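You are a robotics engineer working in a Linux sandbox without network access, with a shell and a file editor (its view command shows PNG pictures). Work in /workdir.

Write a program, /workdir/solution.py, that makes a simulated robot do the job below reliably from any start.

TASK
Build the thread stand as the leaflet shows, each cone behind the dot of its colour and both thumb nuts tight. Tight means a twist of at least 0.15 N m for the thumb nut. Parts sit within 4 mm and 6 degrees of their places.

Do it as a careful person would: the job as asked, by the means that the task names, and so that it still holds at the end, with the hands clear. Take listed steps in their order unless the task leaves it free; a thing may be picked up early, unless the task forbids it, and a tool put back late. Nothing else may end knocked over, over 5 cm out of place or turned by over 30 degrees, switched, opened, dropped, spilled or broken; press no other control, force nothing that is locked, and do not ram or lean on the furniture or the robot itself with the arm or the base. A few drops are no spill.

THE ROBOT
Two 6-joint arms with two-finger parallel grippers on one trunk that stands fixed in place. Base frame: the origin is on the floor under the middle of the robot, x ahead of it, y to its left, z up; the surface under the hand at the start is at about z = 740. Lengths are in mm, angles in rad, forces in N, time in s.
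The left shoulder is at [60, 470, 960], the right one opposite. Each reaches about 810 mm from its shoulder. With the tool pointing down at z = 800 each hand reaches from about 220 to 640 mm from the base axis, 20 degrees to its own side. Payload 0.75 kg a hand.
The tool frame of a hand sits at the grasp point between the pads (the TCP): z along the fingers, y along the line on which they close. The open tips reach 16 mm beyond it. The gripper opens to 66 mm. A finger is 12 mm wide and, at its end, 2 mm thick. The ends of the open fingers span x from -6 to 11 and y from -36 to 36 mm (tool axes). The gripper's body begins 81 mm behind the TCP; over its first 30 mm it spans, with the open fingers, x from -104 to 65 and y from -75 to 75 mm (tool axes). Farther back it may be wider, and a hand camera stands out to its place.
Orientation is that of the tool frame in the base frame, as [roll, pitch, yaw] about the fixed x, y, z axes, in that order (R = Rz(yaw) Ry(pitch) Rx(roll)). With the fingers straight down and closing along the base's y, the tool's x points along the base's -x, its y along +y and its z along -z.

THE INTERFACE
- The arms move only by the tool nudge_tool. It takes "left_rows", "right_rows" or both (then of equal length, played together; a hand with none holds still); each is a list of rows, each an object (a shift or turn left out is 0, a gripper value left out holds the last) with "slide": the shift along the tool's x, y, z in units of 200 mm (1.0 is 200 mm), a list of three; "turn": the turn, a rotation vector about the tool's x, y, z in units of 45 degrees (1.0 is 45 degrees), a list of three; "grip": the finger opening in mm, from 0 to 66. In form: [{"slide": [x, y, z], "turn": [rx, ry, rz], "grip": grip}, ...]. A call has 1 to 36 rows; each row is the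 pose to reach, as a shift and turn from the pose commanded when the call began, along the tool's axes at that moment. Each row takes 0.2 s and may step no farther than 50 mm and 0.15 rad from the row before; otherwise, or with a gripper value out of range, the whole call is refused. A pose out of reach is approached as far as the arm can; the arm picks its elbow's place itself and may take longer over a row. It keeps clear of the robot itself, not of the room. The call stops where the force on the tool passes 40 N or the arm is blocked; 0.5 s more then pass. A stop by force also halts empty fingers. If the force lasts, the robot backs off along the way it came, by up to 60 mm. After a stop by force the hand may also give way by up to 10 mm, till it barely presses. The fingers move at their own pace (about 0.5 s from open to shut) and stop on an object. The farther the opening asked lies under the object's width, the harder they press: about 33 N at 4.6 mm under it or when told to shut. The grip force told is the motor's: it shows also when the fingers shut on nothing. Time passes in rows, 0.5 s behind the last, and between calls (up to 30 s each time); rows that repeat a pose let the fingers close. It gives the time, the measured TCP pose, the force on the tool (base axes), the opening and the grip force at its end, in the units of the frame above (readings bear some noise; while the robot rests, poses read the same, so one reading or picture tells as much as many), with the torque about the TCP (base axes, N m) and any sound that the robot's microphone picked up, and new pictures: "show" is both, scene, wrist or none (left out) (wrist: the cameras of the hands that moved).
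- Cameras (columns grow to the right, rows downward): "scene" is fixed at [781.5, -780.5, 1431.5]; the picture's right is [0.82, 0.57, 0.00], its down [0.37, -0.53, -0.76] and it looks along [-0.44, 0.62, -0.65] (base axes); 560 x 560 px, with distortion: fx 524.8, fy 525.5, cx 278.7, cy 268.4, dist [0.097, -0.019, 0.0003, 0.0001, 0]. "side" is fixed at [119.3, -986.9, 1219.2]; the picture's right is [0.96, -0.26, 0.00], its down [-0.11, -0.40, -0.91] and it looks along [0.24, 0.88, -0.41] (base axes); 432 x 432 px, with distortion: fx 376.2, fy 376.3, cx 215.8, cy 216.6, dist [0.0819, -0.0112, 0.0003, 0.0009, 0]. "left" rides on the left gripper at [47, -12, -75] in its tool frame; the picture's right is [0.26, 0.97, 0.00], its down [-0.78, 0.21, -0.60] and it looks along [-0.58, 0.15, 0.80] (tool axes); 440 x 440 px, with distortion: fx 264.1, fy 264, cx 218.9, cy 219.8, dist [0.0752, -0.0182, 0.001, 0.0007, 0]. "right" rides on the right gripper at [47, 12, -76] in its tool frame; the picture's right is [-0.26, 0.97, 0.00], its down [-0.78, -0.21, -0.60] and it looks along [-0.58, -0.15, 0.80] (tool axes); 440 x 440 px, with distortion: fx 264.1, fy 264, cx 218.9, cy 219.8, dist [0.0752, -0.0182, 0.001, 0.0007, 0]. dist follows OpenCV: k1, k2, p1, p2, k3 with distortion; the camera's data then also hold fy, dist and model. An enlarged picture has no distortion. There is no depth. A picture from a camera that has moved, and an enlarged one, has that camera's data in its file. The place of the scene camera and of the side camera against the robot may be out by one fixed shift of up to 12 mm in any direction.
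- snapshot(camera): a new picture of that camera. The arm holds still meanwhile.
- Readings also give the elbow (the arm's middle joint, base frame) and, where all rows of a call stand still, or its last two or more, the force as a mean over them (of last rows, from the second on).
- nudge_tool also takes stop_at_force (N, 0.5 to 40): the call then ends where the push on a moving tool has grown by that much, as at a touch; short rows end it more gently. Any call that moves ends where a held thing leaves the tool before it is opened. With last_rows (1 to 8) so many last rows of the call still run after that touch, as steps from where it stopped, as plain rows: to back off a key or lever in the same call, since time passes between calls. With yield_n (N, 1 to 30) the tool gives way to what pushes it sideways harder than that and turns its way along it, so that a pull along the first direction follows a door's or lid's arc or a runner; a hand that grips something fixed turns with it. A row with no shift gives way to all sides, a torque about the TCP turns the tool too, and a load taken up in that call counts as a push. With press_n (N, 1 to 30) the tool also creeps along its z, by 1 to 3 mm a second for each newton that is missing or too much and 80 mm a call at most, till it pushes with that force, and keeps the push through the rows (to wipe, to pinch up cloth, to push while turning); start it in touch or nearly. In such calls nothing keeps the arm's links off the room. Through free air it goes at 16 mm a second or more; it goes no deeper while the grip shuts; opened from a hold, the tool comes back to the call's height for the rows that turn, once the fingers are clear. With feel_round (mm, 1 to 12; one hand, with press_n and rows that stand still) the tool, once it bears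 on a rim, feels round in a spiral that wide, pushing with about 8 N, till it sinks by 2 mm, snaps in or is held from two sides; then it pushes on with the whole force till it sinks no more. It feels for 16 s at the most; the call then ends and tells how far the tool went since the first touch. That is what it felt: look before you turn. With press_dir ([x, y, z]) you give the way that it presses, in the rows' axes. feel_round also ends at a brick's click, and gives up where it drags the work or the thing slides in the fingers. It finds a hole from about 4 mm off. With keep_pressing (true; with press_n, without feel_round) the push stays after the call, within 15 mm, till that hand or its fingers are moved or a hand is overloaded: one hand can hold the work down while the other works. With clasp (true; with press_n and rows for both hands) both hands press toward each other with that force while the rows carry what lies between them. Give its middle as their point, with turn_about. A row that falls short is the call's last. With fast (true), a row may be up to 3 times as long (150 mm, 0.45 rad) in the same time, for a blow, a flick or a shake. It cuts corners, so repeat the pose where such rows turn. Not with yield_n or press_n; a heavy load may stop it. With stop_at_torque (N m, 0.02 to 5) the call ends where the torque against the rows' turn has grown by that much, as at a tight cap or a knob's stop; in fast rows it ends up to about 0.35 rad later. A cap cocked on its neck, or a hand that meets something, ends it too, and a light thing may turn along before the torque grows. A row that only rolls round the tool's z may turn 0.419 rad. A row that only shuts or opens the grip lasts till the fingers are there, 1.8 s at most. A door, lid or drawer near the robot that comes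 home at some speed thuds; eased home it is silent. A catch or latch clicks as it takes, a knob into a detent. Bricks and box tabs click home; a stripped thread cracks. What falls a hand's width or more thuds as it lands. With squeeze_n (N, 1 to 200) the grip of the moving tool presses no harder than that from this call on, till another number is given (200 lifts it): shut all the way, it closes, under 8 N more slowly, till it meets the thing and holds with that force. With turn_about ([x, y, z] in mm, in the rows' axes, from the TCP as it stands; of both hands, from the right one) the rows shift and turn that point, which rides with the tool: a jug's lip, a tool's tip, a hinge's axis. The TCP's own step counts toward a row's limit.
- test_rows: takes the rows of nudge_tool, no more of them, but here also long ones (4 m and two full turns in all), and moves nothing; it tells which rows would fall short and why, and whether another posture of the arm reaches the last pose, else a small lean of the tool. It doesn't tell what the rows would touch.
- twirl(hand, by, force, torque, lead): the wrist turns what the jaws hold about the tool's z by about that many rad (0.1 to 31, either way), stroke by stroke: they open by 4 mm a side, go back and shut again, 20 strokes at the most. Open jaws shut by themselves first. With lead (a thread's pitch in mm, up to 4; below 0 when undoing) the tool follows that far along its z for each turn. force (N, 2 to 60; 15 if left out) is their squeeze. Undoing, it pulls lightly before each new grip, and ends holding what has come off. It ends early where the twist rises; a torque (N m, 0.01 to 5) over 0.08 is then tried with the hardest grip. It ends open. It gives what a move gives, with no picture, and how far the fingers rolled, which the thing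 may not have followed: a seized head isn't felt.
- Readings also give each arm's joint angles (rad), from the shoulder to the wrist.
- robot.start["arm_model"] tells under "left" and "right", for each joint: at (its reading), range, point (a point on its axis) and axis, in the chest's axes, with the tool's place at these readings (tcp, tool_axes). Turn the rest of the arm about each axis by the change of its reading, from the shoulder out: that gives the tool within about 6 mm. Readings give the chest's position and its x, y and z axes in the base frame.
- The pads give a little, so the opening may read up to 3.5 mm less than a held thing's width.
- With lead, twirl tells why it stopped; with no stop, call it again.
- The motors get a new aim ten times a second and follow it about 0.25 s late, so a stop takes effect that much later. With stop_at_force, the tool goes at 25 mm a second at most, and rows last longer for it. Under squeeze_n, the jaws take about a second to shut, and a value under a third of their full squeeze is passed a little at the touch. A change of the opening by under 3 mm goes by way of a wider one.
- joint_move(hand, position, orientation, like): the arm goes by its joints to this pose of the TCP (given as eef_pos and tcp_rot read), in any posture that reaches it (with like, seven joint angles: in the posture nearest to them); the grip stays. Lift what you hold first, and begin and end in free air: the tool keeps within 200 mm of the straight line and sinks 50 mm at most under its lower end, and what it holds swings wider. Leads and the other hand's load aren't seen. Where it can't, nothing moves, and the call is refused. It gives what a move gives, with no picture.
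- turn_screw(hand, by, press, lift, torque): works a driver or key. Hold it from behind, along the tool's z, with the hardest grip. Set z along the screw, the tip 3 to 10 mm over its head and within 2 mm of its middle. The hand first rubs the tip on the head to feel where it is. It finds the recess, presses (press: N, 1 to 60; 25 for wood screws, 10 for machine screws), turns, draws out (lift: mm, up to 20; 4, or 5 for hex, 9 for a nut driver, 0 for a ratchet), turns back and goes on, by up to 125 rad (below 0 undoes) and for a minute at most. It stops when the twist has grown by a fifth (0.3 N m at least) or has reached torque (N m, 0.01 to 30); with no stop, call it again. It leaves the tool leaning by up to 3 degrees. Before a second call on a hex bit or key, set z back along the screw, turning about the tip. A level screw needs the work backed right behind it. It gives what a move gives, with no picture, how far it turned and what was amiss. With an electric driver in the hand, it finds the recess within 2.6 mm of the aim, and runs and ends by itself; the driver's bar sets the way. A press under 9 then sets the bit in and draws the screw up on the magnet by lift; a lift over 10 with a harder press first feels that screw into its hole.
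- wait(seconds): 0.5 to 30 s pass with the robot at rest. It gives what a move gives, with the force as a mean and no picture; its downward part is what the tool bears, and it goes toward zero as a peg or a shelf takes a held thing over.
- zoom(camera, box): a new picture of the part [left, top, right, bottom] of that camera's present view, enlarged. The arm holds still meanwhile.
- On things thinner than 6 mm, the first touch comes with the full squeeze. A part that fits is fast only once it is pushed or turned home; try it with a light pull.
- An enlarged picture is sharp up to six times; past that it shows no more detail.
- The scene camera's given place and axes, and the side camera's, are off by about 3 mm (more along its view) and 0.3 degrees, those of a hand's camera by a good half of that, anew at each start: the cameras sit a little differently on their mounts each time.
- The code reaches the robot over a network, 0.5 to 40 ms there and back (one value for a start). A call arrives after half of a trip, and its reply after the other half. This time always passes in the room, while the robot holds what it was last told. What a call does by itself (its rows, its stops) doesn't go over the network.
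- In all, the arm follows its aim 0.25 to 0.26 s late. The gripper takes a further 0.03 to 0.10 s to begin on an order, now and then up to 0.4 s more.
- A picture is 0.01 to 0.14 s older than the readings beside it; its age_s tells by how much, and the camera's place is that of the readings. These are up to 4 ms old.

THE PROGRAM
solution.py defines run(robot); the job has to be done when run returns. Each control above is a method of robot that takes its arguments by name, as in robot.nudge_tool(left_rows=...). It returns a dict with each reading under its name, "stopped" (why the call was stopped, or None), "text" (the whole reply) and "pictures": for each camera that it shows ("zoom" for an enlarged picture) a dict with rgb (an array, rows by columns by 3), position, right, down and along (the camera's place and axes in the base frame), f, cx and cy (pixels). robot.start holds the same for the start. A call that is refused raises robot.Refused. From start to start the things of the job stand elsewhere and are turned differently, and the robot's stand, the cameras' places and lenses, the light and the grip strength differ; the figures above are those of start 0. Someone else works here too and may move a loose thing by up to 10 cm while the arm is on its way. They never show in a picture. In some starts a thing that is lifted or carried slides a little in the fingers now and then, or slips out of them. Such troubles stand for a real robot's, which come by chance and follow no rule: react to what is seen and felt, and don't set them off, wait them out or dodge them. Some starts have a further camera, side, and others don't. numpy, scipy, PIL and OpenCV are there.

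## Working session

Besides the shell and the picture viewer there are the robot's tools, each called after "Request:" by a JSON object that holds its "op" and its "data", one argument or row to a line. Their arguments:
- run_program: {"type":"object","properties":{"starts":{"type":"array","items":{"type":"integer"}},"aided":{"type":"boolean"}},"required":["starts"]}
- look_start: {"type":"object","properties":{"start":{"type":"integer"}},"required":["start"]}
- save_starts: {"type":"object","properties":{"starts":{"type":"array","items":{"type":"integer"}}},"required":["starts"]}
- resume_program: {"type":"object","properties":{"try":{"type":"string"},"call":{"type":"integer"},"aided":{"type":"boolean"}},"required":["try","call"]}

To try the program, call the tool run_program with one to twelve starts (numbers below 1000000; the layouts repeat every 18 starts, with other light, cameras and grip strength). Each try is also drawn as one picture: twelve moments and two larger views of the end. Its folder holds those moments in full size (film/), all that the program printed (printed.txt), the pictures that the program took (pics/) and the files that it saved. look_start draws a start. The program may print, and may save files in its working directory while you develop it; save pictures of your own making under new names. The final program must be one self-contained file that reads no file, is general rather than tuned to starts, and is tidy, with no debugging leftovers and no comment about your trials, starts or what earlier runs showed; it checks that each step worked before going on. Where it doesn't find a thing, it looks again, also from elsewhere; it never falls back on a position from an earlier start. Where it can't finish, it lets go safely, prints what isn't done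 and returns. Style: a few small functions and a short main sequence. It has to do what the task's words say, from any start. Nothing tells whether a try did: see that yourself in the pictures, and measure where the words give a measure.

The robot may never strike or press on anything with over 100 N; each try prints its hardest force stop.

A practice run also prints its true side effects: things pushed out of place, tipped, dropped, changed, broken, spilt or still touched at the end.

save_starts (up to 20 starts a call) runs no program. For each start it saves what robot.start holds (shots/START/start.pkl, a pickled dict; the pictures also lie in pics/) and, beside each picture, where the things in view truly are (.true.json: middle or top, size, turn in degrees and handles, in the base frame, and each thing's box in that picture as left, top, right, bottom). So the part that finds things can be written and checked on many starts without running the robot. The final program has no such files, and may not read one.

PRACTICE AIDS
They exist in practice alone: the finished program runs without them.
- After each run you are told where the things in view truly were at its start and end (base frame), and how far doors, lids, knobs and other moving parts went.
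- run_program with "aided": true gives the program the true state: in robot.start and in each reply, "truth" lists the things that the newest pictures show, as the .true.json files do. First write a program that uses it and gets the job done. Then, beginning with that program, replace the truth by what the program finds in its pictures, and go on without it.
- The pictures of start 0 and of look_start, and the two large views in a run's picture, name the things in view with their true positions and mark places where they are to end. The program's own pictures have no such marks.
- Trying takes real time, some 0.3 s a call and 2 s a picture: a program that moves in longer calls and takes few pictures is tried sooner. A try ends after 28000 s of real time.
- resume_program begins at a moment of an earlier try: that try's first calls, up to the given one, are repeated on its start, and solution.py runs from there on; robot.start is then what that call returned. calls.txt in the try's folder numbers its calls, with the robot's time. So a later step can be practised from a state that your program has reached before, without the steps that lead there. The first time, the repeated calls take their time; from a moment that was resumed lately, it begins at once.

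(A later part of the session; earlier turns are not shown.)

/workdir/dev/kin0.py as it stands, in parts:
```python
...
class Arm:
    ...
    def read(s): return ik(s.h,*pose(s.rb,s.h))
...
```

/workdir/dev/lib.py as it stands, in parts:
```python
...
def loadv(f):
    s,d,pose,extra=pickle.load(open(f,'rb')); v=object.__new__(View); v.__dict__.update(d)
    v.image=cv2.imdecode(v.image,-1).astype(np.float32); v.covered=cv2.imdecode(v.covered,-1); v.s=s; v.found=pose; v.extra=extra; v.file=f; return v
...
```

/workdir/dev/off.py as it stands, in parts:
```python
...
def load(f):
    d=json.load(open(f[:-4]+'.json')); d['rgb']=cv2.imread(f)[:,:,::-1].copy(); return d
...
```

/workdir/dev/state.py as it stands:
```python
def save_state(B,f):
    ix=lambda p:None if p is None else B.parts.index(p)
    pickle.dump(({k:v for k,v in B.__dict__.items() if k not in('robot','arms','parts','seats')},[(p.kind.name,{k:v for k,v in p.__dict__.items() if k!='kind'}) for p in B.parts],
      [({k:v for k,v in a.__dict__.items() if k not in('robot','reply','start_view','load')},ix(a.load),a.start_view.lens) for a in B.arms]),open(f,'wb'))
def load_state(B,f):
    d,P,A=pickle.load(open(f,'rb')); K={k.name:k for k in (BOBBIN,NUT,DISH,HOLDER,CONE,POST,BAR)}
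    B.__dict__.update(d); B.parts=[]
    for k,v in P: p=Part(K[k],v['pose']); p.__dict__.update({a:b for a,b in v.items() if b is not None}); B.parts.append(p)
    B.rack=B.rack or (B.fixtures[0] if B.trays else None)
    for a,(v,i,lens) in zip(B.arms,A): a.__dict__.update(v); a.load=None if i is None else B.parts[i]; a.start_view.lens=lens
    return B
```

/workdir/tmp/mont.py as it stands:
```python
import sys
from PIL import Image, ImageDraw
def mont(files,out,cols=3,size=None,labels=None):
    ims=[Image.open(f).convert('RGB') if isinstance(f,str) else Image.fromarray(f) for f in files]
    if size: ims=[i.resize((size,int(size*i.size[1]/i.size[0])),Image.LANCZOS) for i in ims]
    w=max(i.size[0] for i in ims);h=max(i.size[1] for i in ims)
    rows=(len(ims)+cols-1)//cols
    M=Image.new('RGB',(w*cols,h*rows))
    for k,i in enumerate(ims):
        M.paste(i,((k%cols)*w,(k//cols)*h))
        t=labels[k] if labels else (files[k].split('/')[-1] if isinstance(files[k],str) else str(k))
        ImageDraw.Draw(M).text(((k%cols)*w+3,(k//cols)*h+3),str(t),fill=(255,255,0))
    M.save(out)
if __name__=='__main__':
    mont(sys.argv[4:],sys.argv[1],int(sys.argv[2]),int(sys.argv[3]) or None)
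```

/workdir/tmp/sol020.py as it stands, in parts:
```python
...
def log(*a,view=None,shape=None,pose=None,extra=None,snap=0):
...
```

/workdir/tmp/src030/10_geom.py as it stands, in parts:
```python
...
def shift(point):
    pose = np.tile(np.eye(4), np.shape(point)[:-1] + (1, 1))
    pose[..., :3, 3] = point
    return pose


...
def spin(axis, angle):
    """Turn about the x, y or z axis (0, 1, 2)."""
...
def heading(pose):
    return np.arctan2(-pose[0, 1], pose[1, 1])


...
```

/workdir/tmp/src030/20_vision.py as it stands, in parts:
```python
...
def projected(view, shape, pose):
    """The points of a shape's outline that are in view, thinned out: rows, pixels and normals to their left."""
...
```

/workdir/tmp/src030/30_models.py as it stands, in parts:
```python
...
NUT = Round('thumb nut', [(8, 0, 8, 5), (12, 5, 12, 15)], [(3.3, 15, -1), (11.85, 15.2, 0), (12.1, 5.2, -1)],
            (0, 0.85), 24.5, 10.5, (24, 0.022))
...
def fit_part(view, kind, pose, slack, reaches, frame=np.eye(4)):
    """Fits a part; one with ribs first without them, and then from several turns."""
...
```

```bash
cd /workdir && cat src/80_main.py; cat dev/devhead.py dev/tail_f.py dev/tail_d.py; cat dev/lib.py; cat tmp/t62.py tmp/t63.py; cat tmp/tr.sh
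```

```text
# -------------------------------------------------------------------- main

ATTEMPTS = 5


def look_around(bench):
    """Finds everything that is not yet on the stand."""
    wide, close = (sum(views, []) for views in zip(*(survey(bench, arm) for arm in bench.arms)))
    if not bench.trays:
        bench.note_fixtures(wide)
    bench.note_bar(wide)
    bench.note_round_parts(close)
    bench.note_posts(wide + close)
    log([p.kind.name + str(p.colour or '') for p in bench.parts if not p.seated])


def get_ready(bench):
    """Calibrates both arms and finds everything on the table."""
    bench.fixtures = [box(shift([600, side * 500, 0]), 170, 360, 0, 990) for side in (1, -1)]
    for arm in bench.arms:
        arm.settle()
    for arm in bench.arms[::-1]:
        calibrate(bench, arm)
    look_around(bench)


def list_seats(bench):
    seats = [Seat(BOBBIN, shift([*PIN, PLATE]), PIN_TOP - PLATE)]
    spindles = sorted(zip(SPINDLES, bench.colours), key=lambda pair: put(bench.base, [*pair[0], 0])[1])
    seats += [Seat(DISH, shift([*at, PLATE]), SPINDLE_TOP - PLATE) for at, _ in spindles[::-1]]
    seats += [Seat(HOLDER, shift([*at, PLATE + 18]), SPINDLE_TOP - PLATE - 18) for at, _ in spindles]
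    seats += [Seat(CONE, shift([*at, PLATE + 3]), SPINDLE_TOP - PLATE - 3, colour) for at, colour in spindles]
    sockets = sorted(SOCKETS, key=lambda at: -put(bench.base, [*at, 0])[1])
    seats += [Seat(POST, shift([*at, POST_FOOT]), SOCKET_TOP - POST_FOOT) for at in sockets]
    seats += [Seat(BAR, shift([*np.mean(SOCKETS, 0), POST_FOOT + 200]), 20)]
    return seats + [Seat(NUT, shift([*at, POST_FOOT + 214]), 6) for at in sockets]


def free_hands(bench):
    """Opens and draws back each hand that has lost its part or has not taken one over."""
    for arm in bench.arms:
        arm.settle()
        if arm.has_lost_load():
            arm.load = None
    for arm in bench.arms:
        if arm.load and arm.load.kind is POST and bench.other(arm).load and not sideways(POST, arm.hold):
            arm.load = None
        if not arm.load and arm.gap < OPEN - 3:
            set_fingers([arm], min(arm.gap + 11, OPEN))
            send({arm: (arm.aim @ up(-45))[None]})


def lay_back(arms, height):
    """Lays the bar down. If it hangs from one hand, that hand sinks on an arc round the bar's free end."""
    home, end = arms[0].load.home, np.sign(inv(arms[0].hold)[0, 3]) * (len(arms) == 1)
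    heights = np.linspace(height, 36, 2 + int(abs(height) / 40))
    spans = np.sqrt((312 ** 2 - (heights + 12) ** 2).clip(0))
    poses = home @ shift(np.outer(spans - spans[0], [end, 0, 0]))
    for pose in up(heights) @ poses:
        glide(holding(arms, pose), free=False)
    lower(arms, poses[-1])


def put_away(bench):
    """Lays a held bar back, or stands any other held part on a free spot."""
    arms = [arm for arm in bench.arms if arm.load]
    if not arms:
        return
    part, pose = arms[0].load, arms[0].tool @ arms[0].hold
    if bench.floor(pose) == TABLE + PLATE:
        clear = TABLE + (POST_FOOT + 240 if part.kind in (BAR, NUT) else SPINDLE_TOP + 20)
        glide({arm: up(np.clip(clear - pose[2, 3], 0, 110)) @ arm.tool for arm in arms}, free=False)
    if part.kind is BAR:
        lay_back(arms, (arms[0].tool @ arms[0].hold - part.home)[2, 3])
    else:
        set_down(bench, arms[0])


def recover(bench):
    """Puts down a turned part, or the bar if one hand has lost it, and with empty hands looks for everything again."""
    free_hands(bench)
    held = [arm.load.kind for arm in bench.arms if arm.load]
    if held not in ([POST], [BAR, BAR]):
        put_away(bench)
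        locate_base(bench, bench.arms[0], 100)
        look_around(bench)


def persist(bench, step, *details):
    """Does a step, and after any trouble takes stock and tries it again."""
    for attempt in range(ATTEMPTS):
        try:
            if attempt:
                recover(bench)
            return step(bench, *details)
        except (Trouble, bench.robot.Refused) as trouble:
            log('TROUBLE', trouble, snap=1)
            if attempt == ATTEMPTS - 1:
                raise


def finish(bench):
    """Puts down what is still held and takes both hands clear."""
    for step in [free_hands, put_away] * 2 + [partial(park, arm=arm) for arm in bench.arms]:
        try:
            step(bench)
        except (Trouble, bench.robot.Refused) as trouble:
            print('While clearing the hands: %s.' % trouble)


def run(robot):
    bench, todo = Bench(robot), []
    try:
        get_ready(bench)
        todo = list_seats(bench)
        while todo:
            log('=== seat', todo[0].kind.name, todo[0].place[:3, 3])
            persist(bench, fit_bar if todo[0].kind is BAR else fit_on, todo[0])
            if todo[0].kind is NUT:
                persist(bench, tighten, todo[0])
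            if todo.pop(0).kind is BOBBIN:
                persist(bench, draw_base_closer)
        print('The thread stand is built.')
    except (Trouble, robot.Refused) as trouble:
        log('FAIL', trouble)
        print('Stopped: %s. Not done: %s.' % (trouble, ', '.join(seat.kind.name for seat in todo) or 'everything'))
    finish(bench)


# ================= DEV =================
import pickle, time, sys, traceback
LOG=[]
class Rec:
    def __init__(s,robot): s.r=robot; s.Refused=robot.Refused; s.start=robot.start; s.n=0; s.t=0; s.truth=robot.start.get('truth'); LOG.append(('start',{},s.strip(robot.start),0))
    def strip(s,r):
        d=dict(r); d['pictures']={k:{a:b for a,b in v.items() if a!='rgb'} for k,v in r.get('pictures',{}).items()}; return d
    def __getattr__(s,name):
        def f(**kw):
            t=time.time(); r=getattr(s.r,name)(**kw); s.n+=1; s.t=r.get('t',s.t)
            if r.get('truth'): s.truth=r['truth']
            LOG.append((name,kw,s.strip(r),time.time()-t)); return r
        return f
    def save(s): pickle.dump(LOG,open('log.pkl','wb'))
np.set_printoptions(precision=2,suppress=True,linewidth=170)
OUT=[None,None,0]
def log(*a,view=None,shape=None,pose=None,extra=None,snap=0):
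    if OUT[0] is None: OUT[0]=open('out.txt','w')
    f=lambda x:'%.2f'%x if isinstance(x,(float,np.floating)) else ' '.join(map(f,x)) if isinstance(x,list) else str(np.round(x,1)) if isinstance(x,np.ndarray) else str(x)
    s=' '.join(f(x) for x in a); rb=OUT[1]
    if snap:
        cv2.imwrite('t%04d.jpg'%rb.n,rb.r.zoom(camera='scene',box=[130,70,530,470])['pictures']['zoom']['rgb'][:,:,::-1]); s+=' @'+'>'.join(f.name for f in traceback.extract_tb(sys.exc_info()[2]))
    if view is not None:
        im=view.image.copy(); im[view.covered>0]=im[view.covered>0]*.8+[25,0,0]; im=im.clip(0,255).astype(np.uint8)
        if shape is not None:
            for p in projected(view,shape,pose)[1]: cv2.circle(im,tuple(((p)*16).astype(int)),10,(255,0,255),-1,cv2.LINE_AA,4)
        cv2.imwrite('m%04d.jpg'%rb.n,im[:,:,::-1])
        d=dict(view.__dict__); d['image']=cv2.imencode('.png',d['image'].astype(np.uint8))[1]; d['covered']=cv2.imencode('.png',d['covered'])[1]
        pickle.dump((s,d,pose,extra),open('v%04d.pkl'%rb.n,'wb'))
    OUT[0].write('%d %.0fs %s\n'%(rb.n,rb.t,' '.join(s.split()))); OUT[0].flush()
def WHICH(robot):
    D={(316.2, 158.9, 1079.8): 0, (355.4, 219.3, 1047.9): 1, (333.2, 114.4, 1034.5): 2, (326.6, 133.6, 1013.0): 3, (349.1, 229.9, 1081.5): 4, (351.7, 226.2, 1064.8): 5, (368.2, 195.8, 1035.8): 6, (336.7, 247.0, 1053.5): 7, (387.1, 155.0, 955.8): 8, (367.0, 198.3, 1043.0): 9, (390.9, 284.2, 1045.7): 10, (354.8, 220.0, 1071.8): 11, (368.1, 197.2, 1018.3): 12, (444.3, 326.0, 985.6): 13, (329.7, 127.4, 1009.4): 14, (427.8, 298.1, 977.4): 15, (312.6, 165.5, 1041.4): 16, (375.1, 233.3, 997.5): 17}
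    k=min(D,key=lambda k:norm(np.subtract(k,robot.start['left_eef_pos'])))
    return D[k] if norm(np.subtract(k,robot.start['left_eef_pos']))<1 else -1
main=run
def run(robot):
    rb=OUT[1]=Rec(robot)
    try: main(rb); log('END',snap=1)
    except Exception as e: log('CRASH',repr(e),traceback.extract_tb(e.__traceback__)[-1].lineno,snap=1); print('CRASH',repr(e))
    finally: rb.save()
main=run
# practice build only: the program's own fingers let go of parts on the way, to exercise the recovery
RNG=[None]; PLAN={}; COUNT={}; ARMED=[None]; sd=send; gr=grasp; ps=persist; la=look_around; TRUE={}
def grasp(bench,part,grips):
    handed=any(a.load for a in bench.arms); gr(bench,part,grips); k=part.kind.name; ARMED[0]=None
    if handed or getattr(part,'fell',0): return
    COUNT[k]=COUNT.get(k,0)+1
    if COUNT[k] in PLAN.get(k,()): part.fell=1; ARMED[0]=[list(grips)[RNG[0].integers(len(grips))],int(RNG[0].integers(2,13))]
def send(aims,grip=None,**o):
    if ARMED[0] and ARMED[0][0] in aims and ARMED[0][0].load:
        arm,n=ARMED[0]; m=len(aims[arm])
        if grip is not None: ARMED[0]=None
        elif n<m:
            ARMED[0]=None; rows={a.side+'_rows':a.rows(aims[a][:n+3]) for a in aims}
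            for r in rows[arm.side+'_rows'][n:]: r['grip']=min(66.,arm.gap+12)
            rep=arm.robot.nudge_tool(**rows,**o)
            for a in aims: a.note(rep)
            sd({arm:arm.aim[None]},0); log('DROP',arm.load.kind.name,n,arm.load.pose[:3,3],arm.gap,snap=1); raise Trouble('dropped')
        else: ARMED[0][1]-=m
    sd(aims,grip,**o)
def look_around(bench):
    n=len(LOG); la(bench); T={}
    for e in LOG[n:]:
        for t in e[2].get('truth') or []: T[(t['name'],*t['centre'])]=t
    for t in T.values():
        d=min([norm(put(p.pose,[0,0,p.kind.height/2])-t['centre']) for p in bench.parts if p.kind.name in t['name'].replace('cone ','')]+[999])
        if (t['tilt']>3 or d>14) and 'base' not in t['name']: log('TRUE',t['name'],t['centre'],t['tilt'],d)
    for p in bench.parts:
        if slant(p.pose)>.1: log('TRUE mine',p.kind.name,put(p.pose,[0,0,p.kind.height/2]),np.degrees(slant(p.pose)))
ATTEMPTS=4
def persist(bench,step,*d):
    try: ps(bench,step,*d)
    except (Trouble,bench.robot.Refused) as e:
        log('FAIL skip',e)
        if d and d[0].kind in (POST,BAR,NUT): raise
        finish(bench)
def run(robot):
    rb=OUT[1]=Rec(robot); w=RNG[0]=np.random.default_rng(int(abs(robot.start['left_eef_pos'][0]*1000+robot.start['right_eef_pos'][1]*10)))
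    PLAN.update({'cone':list(w.choice([1,2,3,4],2,replace=False)),w.choice(['holder','holder','dish']):[w.integers(1,5)],w.choice(['post','guide bar']):[1]})
    if 'post' in PLAN: PLAN['post']=[w.integers(1,3)]; PLAN['guide bar']=[1]
    PLAN['thumb nut']=[1]
    if w.random()<.3: PLAN['bobbin']=[1]
    try: main(rb); log('END',snap=1)
    except Exception as e: log('CRASH',repr(e),traceback.extract_tb(e.__traceback__)[-1].lineno,snap=1); print('CRASH',repr(e))
    finally: rb.save()
import os,sys,glob,json,pickle,time
os.environ['OPENBLAS_NUM_THREADS']='1'
for f in sorted(glob.glob('/workdir/src/*.py')): exec(compile(open(f).read(),f,'exec'))
sys.path.insert(0,'/workdir/tmp')
from mont import mont
np.set_printoptions(precision=2,suppress=True,linewidth=170)
def loadpic(f):
    d=json.load(open(f[:-4]+'.json')); d['rgb']=cv2.imread(f)[:,:,::-1].copy(); return d
def truth(s):
    T={}
    for f in glob.glob(f'/workdir/shots/{s%18}/pics/*.true.json'):
        for t in json.load(open(f))['things']: T[(t['name'],*t['centre'])]=t
    return list(T.values())
class Fake:
    def __init__(s,n=0): s.start=pickle.load(open(f'/workdir/shots/{n}/start.pkl','rb'))
    def zoom(s,camera,box): return {'pictures':{'zoom':s.start['pictures'][camera]}}
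def overlay(view,items,k=2,mask=True):
    im=view.image.copy()
    if mask: im[view.covered>0]=im[view.covered>0]*.7+[40,0,0]
    im=cv2.resize(im.clip(0,255).astype(np.uint8),None,fx=k,fy=k,interpolation=cv2.INTER_CUBIC)
    for shape,pose,col in items:
        e,p,n=projected(view,shape,pose)
        for a in p: cv2.circle(im,tuple(((a+.5)*k).astype(int)),1,col,-1)
    return im
def views(run):
    V,place,err=pickle.load(open(f'/workdir/runs/{run}/views.pkl','rb')); out=[]
    for s,t,d in V:
        v=object.__new__(View); v.__dict__.update(d); v.image=v.image.astype(np.float32); v.side=s; v.tag=t; out.append(v)
    return out,place,err
def log(*a,**k): pass
def loadv(f):
    s,d,pose,extra=pickle.load(open(f,'rb')); v=object.__new__(View); v.__dict__.update(d)
    v.image=cv2.imdecode(v.image,-1).astype(np.float32); v.covered=cv2.imdecode(v.covered,-1); v.s=s; v.found=pose; v.extra=extra; v.file=f; return v
exec(open('/workdir/dev/state.py').read())
def surveyed(run,k=0):
    R='/workdir/runs/'+run; out=[]
    for V in pickle.load(open(f'{R}/survey{k}.pkl','rb')):
        out.append([])
        for d in V:
            v=object.__new__(View); v.__dict__.update(d); v.image=cv2.imdecode(v.image,-1).astype(np.float32); v.covered=cv2.imdecode(v.covered,-1); out[-1].append(v)
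    return load_state(Bench(Fake(0)),f'{R}/surveystate{k}.pkl'),out[0],out[1]
exec(open('dev/lib.py').read())
v=loadv('runs/030_start116/v1413.pkl'); w=loadv('runs/030_start116/v1422.pkl')
pose,tool=v.extra[:2]; true=tool@inv(w.extra[1])@w.found
ims=[]
for p in (pose,true,v.found):
    m=fit_part(v,NUT,p,[3,3,3,.5,4,5],[4,3,3],up(12)@spin(2,heading(inv(p)@tool))); print(m.share,m.count,(inv(tool)@m.pose)[:3,3]); ims.append(overlay(v,[(NUT.outline,m.pose,(255,0,255))],1))
cv2.imwrite('tmp/o.jpg',np.hstack(ims)[:,:,::-1])
exec(open('dev/lib.py').read())
K={k.name:k for k in (BOBBIN,NUT,DISH,HOLDER,CONE,POST,BAR,STUD,SOCKET)}
from collections import defaultdict
R=defaultdict(list)
for d in sorted(glob.glob('runs/'+sys.argv[1]+'*')):
    for l in open(d+'/out.txt'):
        w=l.split()
        if w[2]!='measure': continue
        name=w[3] if w[4] in('left','right') else w[3]+' '+w[4]
        if name not in K: continue
        v=loadv('%s/v%04d.pkl'%(d,int(w[0]))); kind=K[name]
        if not v.s.startswith('measure'): continue
        pose,tool,base,held,spread,rise=v.extra
        if sideways(kind,inv(pose)@tool): continue
        size=kind.height+kind.radius; tilt=.3+size/130; slack=[spread,spread,rise,tilt,tilt+200/(size+30)*held,5]
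        e=projected(v,kind.outline,pose)[0]
        if len(e)<8: continue
        frame=shift(e[:,:3].mean(0)*[kind is BAR,0,1])@spin(2,heading(inv(pose)@tool))
        m=fit_part(v,kind,pose,slack,[14,10,6,4,3],frame); old=int(v.s.split('[')[0].split()[-1])
        R[name].append(m.count/max(old,1))
        if m.count>1.08*old and norm((m.pose-v.found)[:3,3])>1: print(d[5:],w[0],name,held,old,m.count,(v.found-pose)[:3,3].round(1),(m.pose-pose)[:3,3].round(1),flush=True)
print({k:(len(v),int((np.array(v)>1.08).sum())) for k,v in R.items()})
#!/bin/bash
# tr.sh run [n context lines] [max troubles]: first troubles of each start
for d in /workdir/runs/$1*; do echo "## $(basename $d) $(grep -c TROUBLE $d/out.txt) troubles"; grep -v -e ' steer ' $d/out.txt | grep -m ${3:-1} -B ${2:-3} -e TROUBLE -e FAIL -e CRASH | sed 's/@persist>//' | cut -c1-170; done
```

```bash
cd /workdir && grep -n "seat thumb nut" runs/030_start116/out.txt; awk '$1>=1395 && $1<=1440' runs/030_start116/out.txt | cut -c1-150; echo; for d in runs/029*; do grep -A40 "seat thumb nut" $d/out.txt | grep -E " engage | home " | awk '{printf "%s | ", $0}' | sed -E 's/[0-9]+ [0-9]+s //g' | cut -c1-260; echo; done
```

```text
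687:1258 1052s === seat thumb nut [-160. 11. 230.]
1398 1173s direct 5.27 left -10.00
1402 1187s measure thumb nut left 0.83 142 [ 0.6 1.7 -1.2] 1.28
1403 1188s steer [-0.9 -1.4 -0. ]
1404 1188s measure thumb nut left 0.74 133 [0.8 0.1 0.8] 1.22
1406 1191s steer [-1. -1.3 0.4]
1407 1192s steer [-0.4 -0.6 0.2]
1408 1192s gap 23.70
1409 1192s measure thumb nut left 0.61 86 [ 0.4 0.2 -0.1] 1.39
1409 1192s hold [-2. 0.2 20.3] [10.5 0.8] 23.70
1411 1194s measure thumb nut left 0.71 99 [ 0.1 -0.1 -0.1] 1.78
1411 1194s hold [-2. 0.3 20.4] [9.4 0.2] 23.70
1413 1198s measure thumb nut left 0.44 57 [1.7 0.8 4.2] 2.65
1414 1198s swung 0.63 62 11.95
1414 1198s hold [ 0.5 -0.2 16.6] [11. 1.7] 23.40
1415 1198s base left 0.95 78 [-0.8 -0. -3.2 -1.2 -1.5 0.1]
1417 1200s measure stud left 0.63 24 [-1.4 -1.2 0.1] 0.23
1418 1202s steer [ 0.7 0.6 -2.9]
1419 1202s steer [0.5 0. 1.3]
1420 1204s engage [ 4.7 0.6 -1.6] 8.60 -6.00 15.90
1422 1205s measure thumb nut left 0.58 83 [-2.1 -0.7 -5.8] 2.90
1423 1205s swung 0.72 57 20.54
1423 1205s hold [-2.7 0.3 21.9] [13.6 1.4] 23.40
1425 1208s measure thumb nut left 0.58 83 [ 0. -0. -0.1] 0.24
1426 1208s swung 0.76 81 2.63
1426 1208s hold [-2.7 0.3 22. ] [13.5 1.3] 23.40
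1427 1208s base left 0.96 45 [-0.1 -0.2 2.8 0.1 0. -0. ]
1429 1210s measure stud left 0.32 12 [-1. 1.8 0. ] 0.42
1430 1212s steer [ -0.7 -1.9 -11.9]
1431 1212s steer [ -2.6 -0.6 -11.7]
1432 1214s steer [ -2.5 -0.7 -11.6]
1433 1214s steer [ -1.6 -1.4 -11.5]
1434 1215s steer [ -1.4 -0.6 -11.4]
1435 1216s steer [-1.3 0.8 -5.1]
1436 1217s steer [ -1.7 1.4 -10.8]
1437 1218s steer [ -1.6 1.2 -10.9]
1438 1219s steer [ -1.6 0.8 -10.8]
1439 1220s steer [ -1.8 0.4 -10.7]
1440 1221s steer [ -1.7 -0.1 -10.8]

engage [ 1.1 -1.9 -6.5] 5.20 -4.10 13.50 | home -0.35 1.92 | engage [ 0.3 0.3 -5.2] 10.00 11.50 5.90 | home 0.52 2.15 | 

engage [ 0.5 -0.7 -5.6] 1.40 -1.20 10.60 | home 0.27 0.61 | engage [ 1.2 0.6 -6.2] 3.40 2.60 11.90 | home -0.62 2.41 | 

engage [ 0.5 -0.8 -5.9] 2.10 -2.50 11.20 | engage [-0.6 -0.3 -7. ] 10.00 12.80 6.80 | home -0.64 1.28 | 

engage [ 2.3 -1.4 -6.3] 5.60 -2.20 9.30 | engage [-0.6 1.2 -6.2] 11.10 14.40 5.60 | home -0.08 1.91 | 

engage [ 1.2 1.1 -6. ] 7.30 8.10 7.10 | home 0.17 3.06 | 

engage [ 2.4 -1.7 -5.7] 5.00 -5.60 15.60 | home -0.02 2.81 | engage [ 1.7 1.6 -5.6] 5.40 4.70 14.30 | home 0.37 2.46 | 

engage [ 1.5 -1.6 -6.1] 1.80 -1.80 9.80 | home -0.25 2.41 | engage [ 2.7 1.5 -6.1] 6.50 4.60 13.30 | home -0.39 2.83 | 

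engage [ 1.6 -1.5 -5.7] 7.10 -5.80 16.00 | home 0.25 1.72 | engage [ 1.6 0.7 -6. ] 6.40 6.10 11.40 | home -0.20 1.86 | 

engage [ 1.5 -1. -5.6] 4.60 -3.30 13.80 | home 0.36 1.66 | engage [ 1. 0.4 -5.7] 14.00 13.70 6.40 | home 0.09 2.21 | 

engage [ 1.7 -1. -5.6] 8.20 -5.40 14.80 | engage [ 0.5 0.2 -5.8] 14.60 14.10 5.90 | home -0.00 1.15 | 

engage [ 2.5 -1.3 -5.6] 5.00 -2.60 10.30 | engage [ 2. 1.4 -6. ] 6.50 7.60 14.00 | home 0.47 1.52 | 

engage [ 0.1 0.2 -5.2] 15.10 -12.00 6.20 | home -1.06 1.45 | engage [ 0. 0. -5.5] 14.70 11.10 6.40 | home 0.13 1.23 | 
```

```bash
cd /workdir && cat > tmp/t64.py <<'E'
exec(open('dev/lib.py').read())
v=loadv('runs/030_start116/v1413.pkl'); kind=NUT
pose,tool,base,held,spread,rise=v.extra
size=kind.height+kind.radius; tilt=.3+size/130; slack=[spread,spread,rise,tilt,tilt+200/(size+30)*held,5]
e=projected(v,kind.outline,pose)[0]
frame=shift(e[:,:3].mean(0)*[0,0,1])@spin(2,heading(inv(pose)@tool))
print((inv(tool)@pose)[:3,3],(inv(tool)@v.found)[:3,3])
for r in ([4,3,3],[14,10,6,4,3],[9,6,4,3]):
    m=fit_part(v,kind,pose,slack,r,frame); print(r,m.share,m.count,(inv(tool)@m.pose)[:3,3])
E
python3 tmp/t64.py; python3 tmp/t62.py
```

```text
[-1.97  0.28 20.44] [ 0.46 -0.24 16.6 ]
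[4, 3, 3] 0.3358208955223881 45 [-1.34  0.2  17.74]
[14, 10, 6, 4, 3] 0.4 52 [ 0.48 -0.13 16.68]
[9, 6, 4, 3] 0.3858267716535433 49 [ 0.51 -0.07 16.67]
0.3333333333333333 46 [-1.49  0.25 17.94]
0.463768115942029 64 [-1.23  0.04 20.88]
0.4122137404580153 54 [ 0.45 -0.35 16.55]
```

View /workdir/tmp/o.jpg

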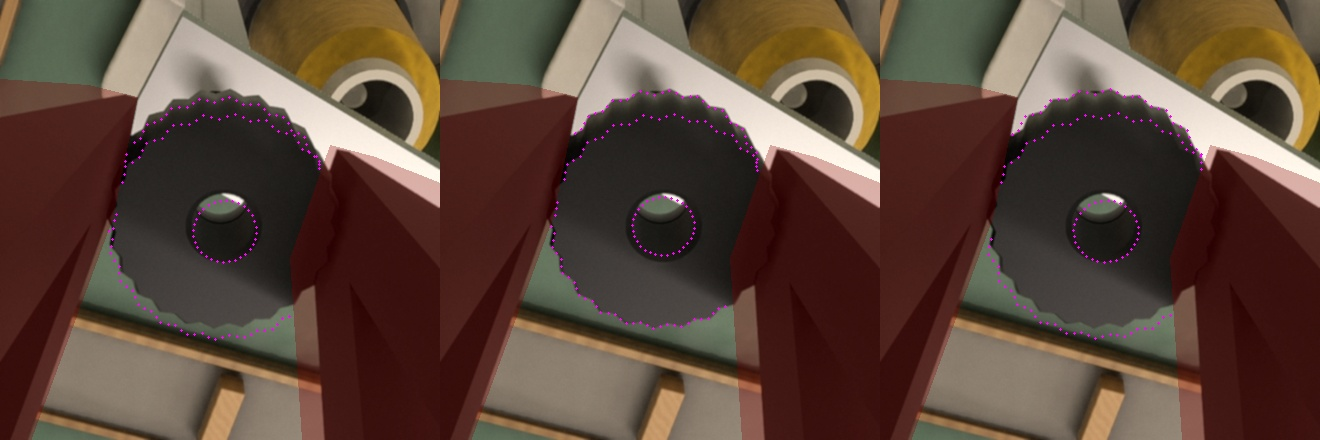

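```bash
cd /workdir && cat > tmp/t65.py <<'E'
import glob,re,numpy as np
from collections import defaultdict
M=defaultdict(list); rise=[]; last=[]
for f in sorted(glob.glob('runs/02[6-9]*/out.txt')+glob.glob('runs/030*/out.txt')):
    k=0; pn=0; seat=''
    L=open(f).read().splitlines()
    for i,l in enumerate(L):
        w=l.split()
        if w[2]=='===': seat=w[4]
        if w[2]=='steer':
            k+=1; v=np.array(re.findall(r'-?\d+\.\d*',l.split('[')[1]),float); M[min(k,7)].append((np.linalg.norm(v),f[5:-8],w[0],seat,v))
        else: k=0
        if w[2]=='rise': rise.append((float(w[3]),f[14:-8]))
        if w[2:4]==['nut','z'] and i+1<len(L) and 'proof' in L[i+1]: last.append(float(w[4]))
for k in sorted(M):
    a=np.array([m[0] for m in M[k]]); print(k,len(a),np.percentile(a,[50,90,99,99.9]).round(1))
    if k>1: print('   ',[(round(m[0],1),m[1][:3]+m[1][9:],m[2],m[3]) for m in sorted(M[k],key=lambda m:-m[0])[:8]])
print(sorted(rise)); print(np.sort(last))
E
python3 tmp/t65.py | sed 's/np.float64//g'
```

```text
Traceback (most recent call last):
  File "/workdir/tmp/t65.py", line 9, in <module>
    if w[2]=='===': seat=w[4]
       ~^^^
IndexError: list index out of range
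```

```bash
cd /workdir && sed -i "s/w=l.split()$/w=l.split()+['']/" tmp/t65.py; python3 tmp/t65.py | sed 's/np.float64//g'
```

```text
1 4387 [ 1.8  3.9  8.1 16.2]
2 2285 [ 1.7  3.7  8.  23.9]
    [((30.0), '030109', '888', 'cone'), ((25.0), '02662', '524', 'cone'), ((24.2), '030116', '1679', 'thumb'), ((23.1), '030117', '764', 'cone'), ((14.6), '0283', '991', 'post'), ((13.7), '030117', '783', 'cone'), ((12.0), '030116', '1431', 'thumb'), ((11.6), '030121', '1416', 'thumb')]
3 1324 [ 1.7  3.7  8.2 23.4]
    [((24.1), '02662', '525', 'cone'), ((24.0), '030117', '765', 'cone'), ((22.3), '030116', '1680', 'thumb'), ((20.8), '030109', '889', 'cone'), ((16.0), '030117', '784', 'cone'), ((14.2), '030117', '822', 'cone'), ((12.6), '02994', '947', 'thumb'), ((11.9), '030116', '1432', 'thumb')]
4 851 [ 1.7  3.9  9.1 20.8]
    [((23.6), '02662', '526', 'cone'), ((20.3), '030109', '890', 'cone'), ((18.8), '030116', '1681', 'thumb'), ((16.4), '030117', '823', 'cone'), ((11.7), '030116', '1433', 'thumb'), ((11.3), '030121', '1418', 'thumb'), ((10.4), '02660', '975', 'thumb'), ((10.4), '02994', '555', 'cone')]
5 583 [ 1.9  4.  12.2 23.1]
    [((23.6), '02662', '527', 'cone'), ((22.7), '030117', '767', 'cone'), ((20.3), '030117', '824', 'cone'), ((14.4), '030116', '1682', 'thumb'), ((12.7), '030117', '786', 'cone'), ((12.5), '029104', '621', 'cone'), ((12.1), '030109', '891', 'cone'), ((11.5), '030116', '1434', 'thumb')]
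6 422 [ 1.8  4.4  9.3 18.7]
    [((22.4), '02662', '528', 'cone'), ((13.7), '030117', '787', 'cone'), ((10.7), '02670', '519', 'cone'), ((9.6), '030116', '1683', 'thumb'), ((9.5), '030109', '892', 'cone'), ((8.8), '029123', '877', 'thumb'), ((8.0), '02994', '1023', 'thumb'), ((7.7), '030117', '825', 'cone')]
7 448 [ 1.8  5.  15.3 20.9]
    [((22.1), '030117', '830', 'cone'), ((19.5), '030117', '829', 'cone'), ((17.2), '030117', '789', 'cone'), ((16.8), '030117', '791', 'cone'), ((15.5), '030117', '828', 'cone'), ((15.0), '030117', '788', 'cone'), ((14.6), '030117', '770', 'cone'), ((13.9), '030117', '773', 'cone')]
[(-5.53, '117'), (-5.23, '117'), (-5.16, '117'), (-4.79, '117'), (-3.29, '121'), (-1.06, '124'), (-0.54, '109'), (-0.13, '115'), (-0.07, '121'), (0.06, '124'), (0.17, '109'), (0.2, '115'), (2.46, '115'), (5.07, '115')]
[-5.11 -5.09 -5.05 -4.41 -4.16 -3.86 -3.67 -3.59 -3.58 -3.45 -1.69 -1.39
 -1.03 -0.82 -0.43 -0.43 -0.41 -0.37 -0.33 -0.32 -0.29 -0.23 -0.23 -0.22
 -0.17 -0.14 -0.14 -0.13 -0.12 -0.01  0.01  0.01  0.02  0.03  0.04  0.05
  0.05  0.06  0.07  0.13  0.15  0.16  0.18  0.22  0.22  0.24  0.25  0.27
  0.28  0.31  0.34  0.36  0.36  0.37  0.38  0.41  0.42  0.44  0.44  0.45
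  0.47  0.47  0.5   0.72  0.76  0.78  0.79  0.8   0.9   0.96  0.97  1.03
  1.33  2.27  4.04]
```

```bash
cd /workdir && cat > tmp/t66.py <<'E'
import pickle,sys,numpy as np
for spec in sys.argv[1:]:
    run,a,b=spec.split(':'); a=int(a);b=int(b)
    L=pickle.load(open(f'runs/{run}/log.pkl','rb')); O={}
    for l in open(f'runs/{run}/out.txt'):
        w=l.split(); O.setdefault(int(w[0]),[]).append(' '.join(w[2:])[:60])
    print('##',run)
    for i in range(a,b+1):
        n,kw,r,_=L[i]
        if n!='nudge_tool': continue
        s='left' if 'left_rows' in kw else 'right'
        print(i,s[0],r[s+'_eef_pos'],r[s+'_wrist_force'],np.round(r[s+'_joint angles'],2)[[3,5]],O.get(i,''))
E
python3 tmp/t66.py 029_start94:944:950 029_start94:551:558 029_start104:616:623 026_start62:522:529 030_start117:762:768 030_start116:1429:1441
```

```text
## 029_start94
945 r [450.0, -84.5, 1019.2] [-13.6, -13.1, -7.4] [0.43 1.87] ['steer [-2. 0.4 5.8]']
946 r [448.2, -85.1, 1032.5] [11.9, 12.1, 4.1] [0.39 1.9 ] ['steer [ 0.1 1.7 -6.6]']
947 r [449.3, -81.4, 1013.0] [12.5, 11.2, 3.9] [0.39 1.89] ['steer [-0.7 -1.3 12.5]']
948 r [447.2, -83.7, 1027.1] [16.8, 14.5, 5.8] [0.43 1.88] ['steer [ 0.4 -0.2 -1.7]']
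950 r [445.6, -85.4, 1039.0] [-12.0, -12.1, -6.5] [0.39 1.91] 
## 029_start94
552 l [442.2, -36.1, 934.7] [-0.4, 2.3, 0.9] [0.7  1.24] ['steer [ 3.2 -5.2 6.4]']
553 l [443.0, -37.3, 935.6] [-11.9, 17.5, -5.2] [0.7  1.23] ['steer [ 2. -3.6 5.9]']
554 l [443.8, -38.0, 935.8] [-13.7, 18.8, -4.5] [0.68 1.24] ['steer [ 1.2 -2.6 5.7]']
555 l [444.4, -39.6, 952.1] [16.4, -22.0, 1.7] [0.67 1.25] ['steer [ -0.2 1.4 -10.3]']
556 l [445.2, -39.3, 932.4] [-14.0, 17.7, -4.5] [0.66 1.25] ['steer [ 0.5 -1.3 9.1]']
557 l [445.7, -38.9, 936.4] [6.4, -8.7, -4.5] [0.66 1.25] ['steer [-0.8 -1.8 5. ]']
558 l [445.4, -38.0, 935.9] [17.2, -23.5, 1.1] [0.69 1.23] ['steer [-0.6 -2.1 -0.5]']
## 029_start104
617 l [410.0, -95.1, 930.1] [-6.0, 7.1, 0.8] [0.7  1.06] ['steer [ 6.7 -4.1 9.9]']
618 l [416.1, -95.9, 934.1] [-12.8, 21.5, -4.9] [0.67 1.07] ['steer [ 0. -2.2 6.3]']
619 l [416.6, -98.0, 946.2] [15.0, -24.7, 0.2] [0.67 1.06] ['steer [-1.8 1.5 -5.7]']
620 l [415.8, -98.0, 942.1] [2.0, -3.2, 3.8] [0.68 1.06] ['steer [-0.8 1.4 -2.1]']
621 l [414.3, -95.0, 922.4] [-10.1, 17.9, -3.7] [0.7  1.05] ['steer [ 2.5 -4. 11.6]']
622 l [416.0, -97.8, 935.4] [0.9, -3.3, -7.4] [0.68 1.05] ['steer [ 0.1 0.5 -0.5]']
623 l [416.8, -96.2, 923.1] [9.8, -17.4, -0.8] [0.72 1.01] ['engage [ 0.9 0.9 -7.2] 9.80 -17.40 -0.80']
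## 026_start62
523 l [272.4, -41.3, 876.8] [6.7, -3.0, 13.3] [0.94 1.39] ['steer [-22.3 -0.5 -10.9]']
524 l [272.8, -42.0, 875.4] [8.8, -1.2, 15.3] [0.96 1.38] ['steer [-23.1 0.9 -9.5]']
525 l [272.4, -38.6, 873.8] [12.0, -8.9, 19.4] [0.97 1.38] ['steer [-22.6 -3.1 -7.9]']
526 l [271.4, -34.3, 872.5] [6.5, 11.0, 19.1] [0.97 1.4 ] ['steer [-20.8 -8.9 -6.6]']
527 l [273.8, -40.0, 870.8] [9.2, 6.6, 18.1] [0.95 1.38] ['steer [-23. -2.5 -4.6]']
528 l [271.1, -33.8, 870.6] [15.0, -5.9, 8.4] [0.99 1.38] ['steer [-19.9 -9.1 -4.6]']
529 l [250.2, -47.2, 828.8] [1.0, -0.1, 9.7] [1.02 1.28] 
## 030_start117
763 l [382.8, -104.1, 925.5] [0.7, -0.5, 3.6] [0.84 0.96] ['steer [-3.7 0.7 9.8]']
764 l [378.1, -98.8, 913.6] [-8.0, 13.4, -2.1] [0.85 0.99] ['steer [ 3. -7.4 21.7]']
765 l [377.6, -99.5, 913.5] [-9.0, 17.0, -1.8] [0.83 1.01] ['steer [ 4.1 -7.5 22.4]']
766 l [376.8, -101.5, 944.4] [5.5, -9.2, -5.6] [0.83 1.01] ['steer [ 2.7 -1.9 -9. ]']
767 l [375.0, -101.2, 914.9] [-9.0, 17.0, -3.0] [0.82 1.02] ['steer [ 6.6 -5.8 20.9]']
768 l [377.0, -101.9, 936.5] [1.5, -2.6, -6.3] [0.81 1.02] ['steer [ 3.7 -2.7 -0.6]']
## 030_start116
1430 l [497.1, 163.7, 1017.6] [-2.2, 1.0, 12.1] [0.87 1.59] ['steer [ -0.7 -1.9 -11.9]']
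1431 l [498.7, 162.7, 1017.0] [0.3, 0.6, 17.8] [0.87 1.58] ['steer [ -2.6 -0.6 -11.7]']
1432 l [498.5, 162.9, 1017.0] [-2.3, 3.4, 17.0] [0.87 1.58] ['steer [ -2.5 -0.7 -11.6]']
1433 l [497.4, 163.4, 1017.1] [-2.1, 3.7, 22.4] [0.87 1.59] ['steer [ -1.6 -1.4 -11.5]']
1434 l [497.6, 162.8, 1017.1] [-13.5, 11.9, 20.0] [0.87 1.59] ['steer [ -1.4 -0.6 -11.4]']
1435 l [497.5, 161.0, 1010.4] [-8.1, 7.8, 21.5] [0.87 1.58] ['steer [-1.3 0.8 -5.1]']
1436 l [497.9, 160.7, 1010.4] [6.3, -4.5, 15.0] [0.89 1.57] ['steer [ -1.7 1.4 -10.8]']
1437 l [497.8, 161.0, 1010.4] [8.8, -8.7, 20.1] [0.89 1.56] ['steer [ -1.6 1.2 -10.9]']
1438 l [497.7, 161.8, 1010.3] [4.8, -5.2, 21.2] [0.89 1.57] ['steer [ -1.6 0.8 -10.8]']
1439 l [497.9, 162.2, 1010.2] [4.5, -2.6, 24.9] [0.89 1.57] ['steer [ -1.8 0.4 -10.7]']
1440 l [497.9, 162.7, 1010.3] [11.1, -8.1, 34.3] [0.89 1.57] ['steer [ -1.7 -0.1 -10.8]']
1441 l [497.1, 162.6, 1010.6] [-7.8, 7.3, -3.8] [0.89 1.57] ['TROUBLE stopped in row 2 (left hand): the force on the tool ']
```

```bash
cd /workdir && cat > tmp/t67.py <<'E'
import pickle,sys,glob,re,numpy as np
R=[]
for d in sorted(glob.glob('runs/02[6-9]*')+glob.glob('runs/030*')):
    try: L=pickle.load(open(d+'/log.pkl','rb'))
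    except Exception: continue
    seat=''
    for l in open(d+'/out.txt'):
        w=l.split()+['']
        if w[2]=='===': seat=w[4]
        if w[2]=='steer':
            v=np.array(re.findall(r'-?\d+\.\d*',l.split('[')[1]),float); n,kw,r,_=L[int(w[0])]
            s=[k for k in kw if k.endswith('_rows')][0][:-5]
            R.append((v[2],r[s+'_wrist_force'][2],d[5:8]+d[14:],w[0],seat))
for z,f in ((-4,12),(-6,12),(-4,15),(-6,15)):
    print(z,f,sorted({(r[2],r[4]) for r in R if r[0]<z and r[1]>f}))
E
python3 tmp/t67.py
```

```text
-4 12 [('02662', 'cone'), ('0283', 'post'), ('030116', 'thumb'), ('030121', 'thumb')]
-6 12 [('02662', 'cone'), ('0283', 'post'), ('030116', 'thumb'), ('030121', 'thumb')]
-4 15 [('02662', 'cone'), ('0283', 'post'), ('030116', 'thumb'), ('030121', 'thumb')]
-6 15 [('02662', 'cone'), ('0283', 'post'), ('030116', 'thumb'), ('030121', 'thumb')]
```

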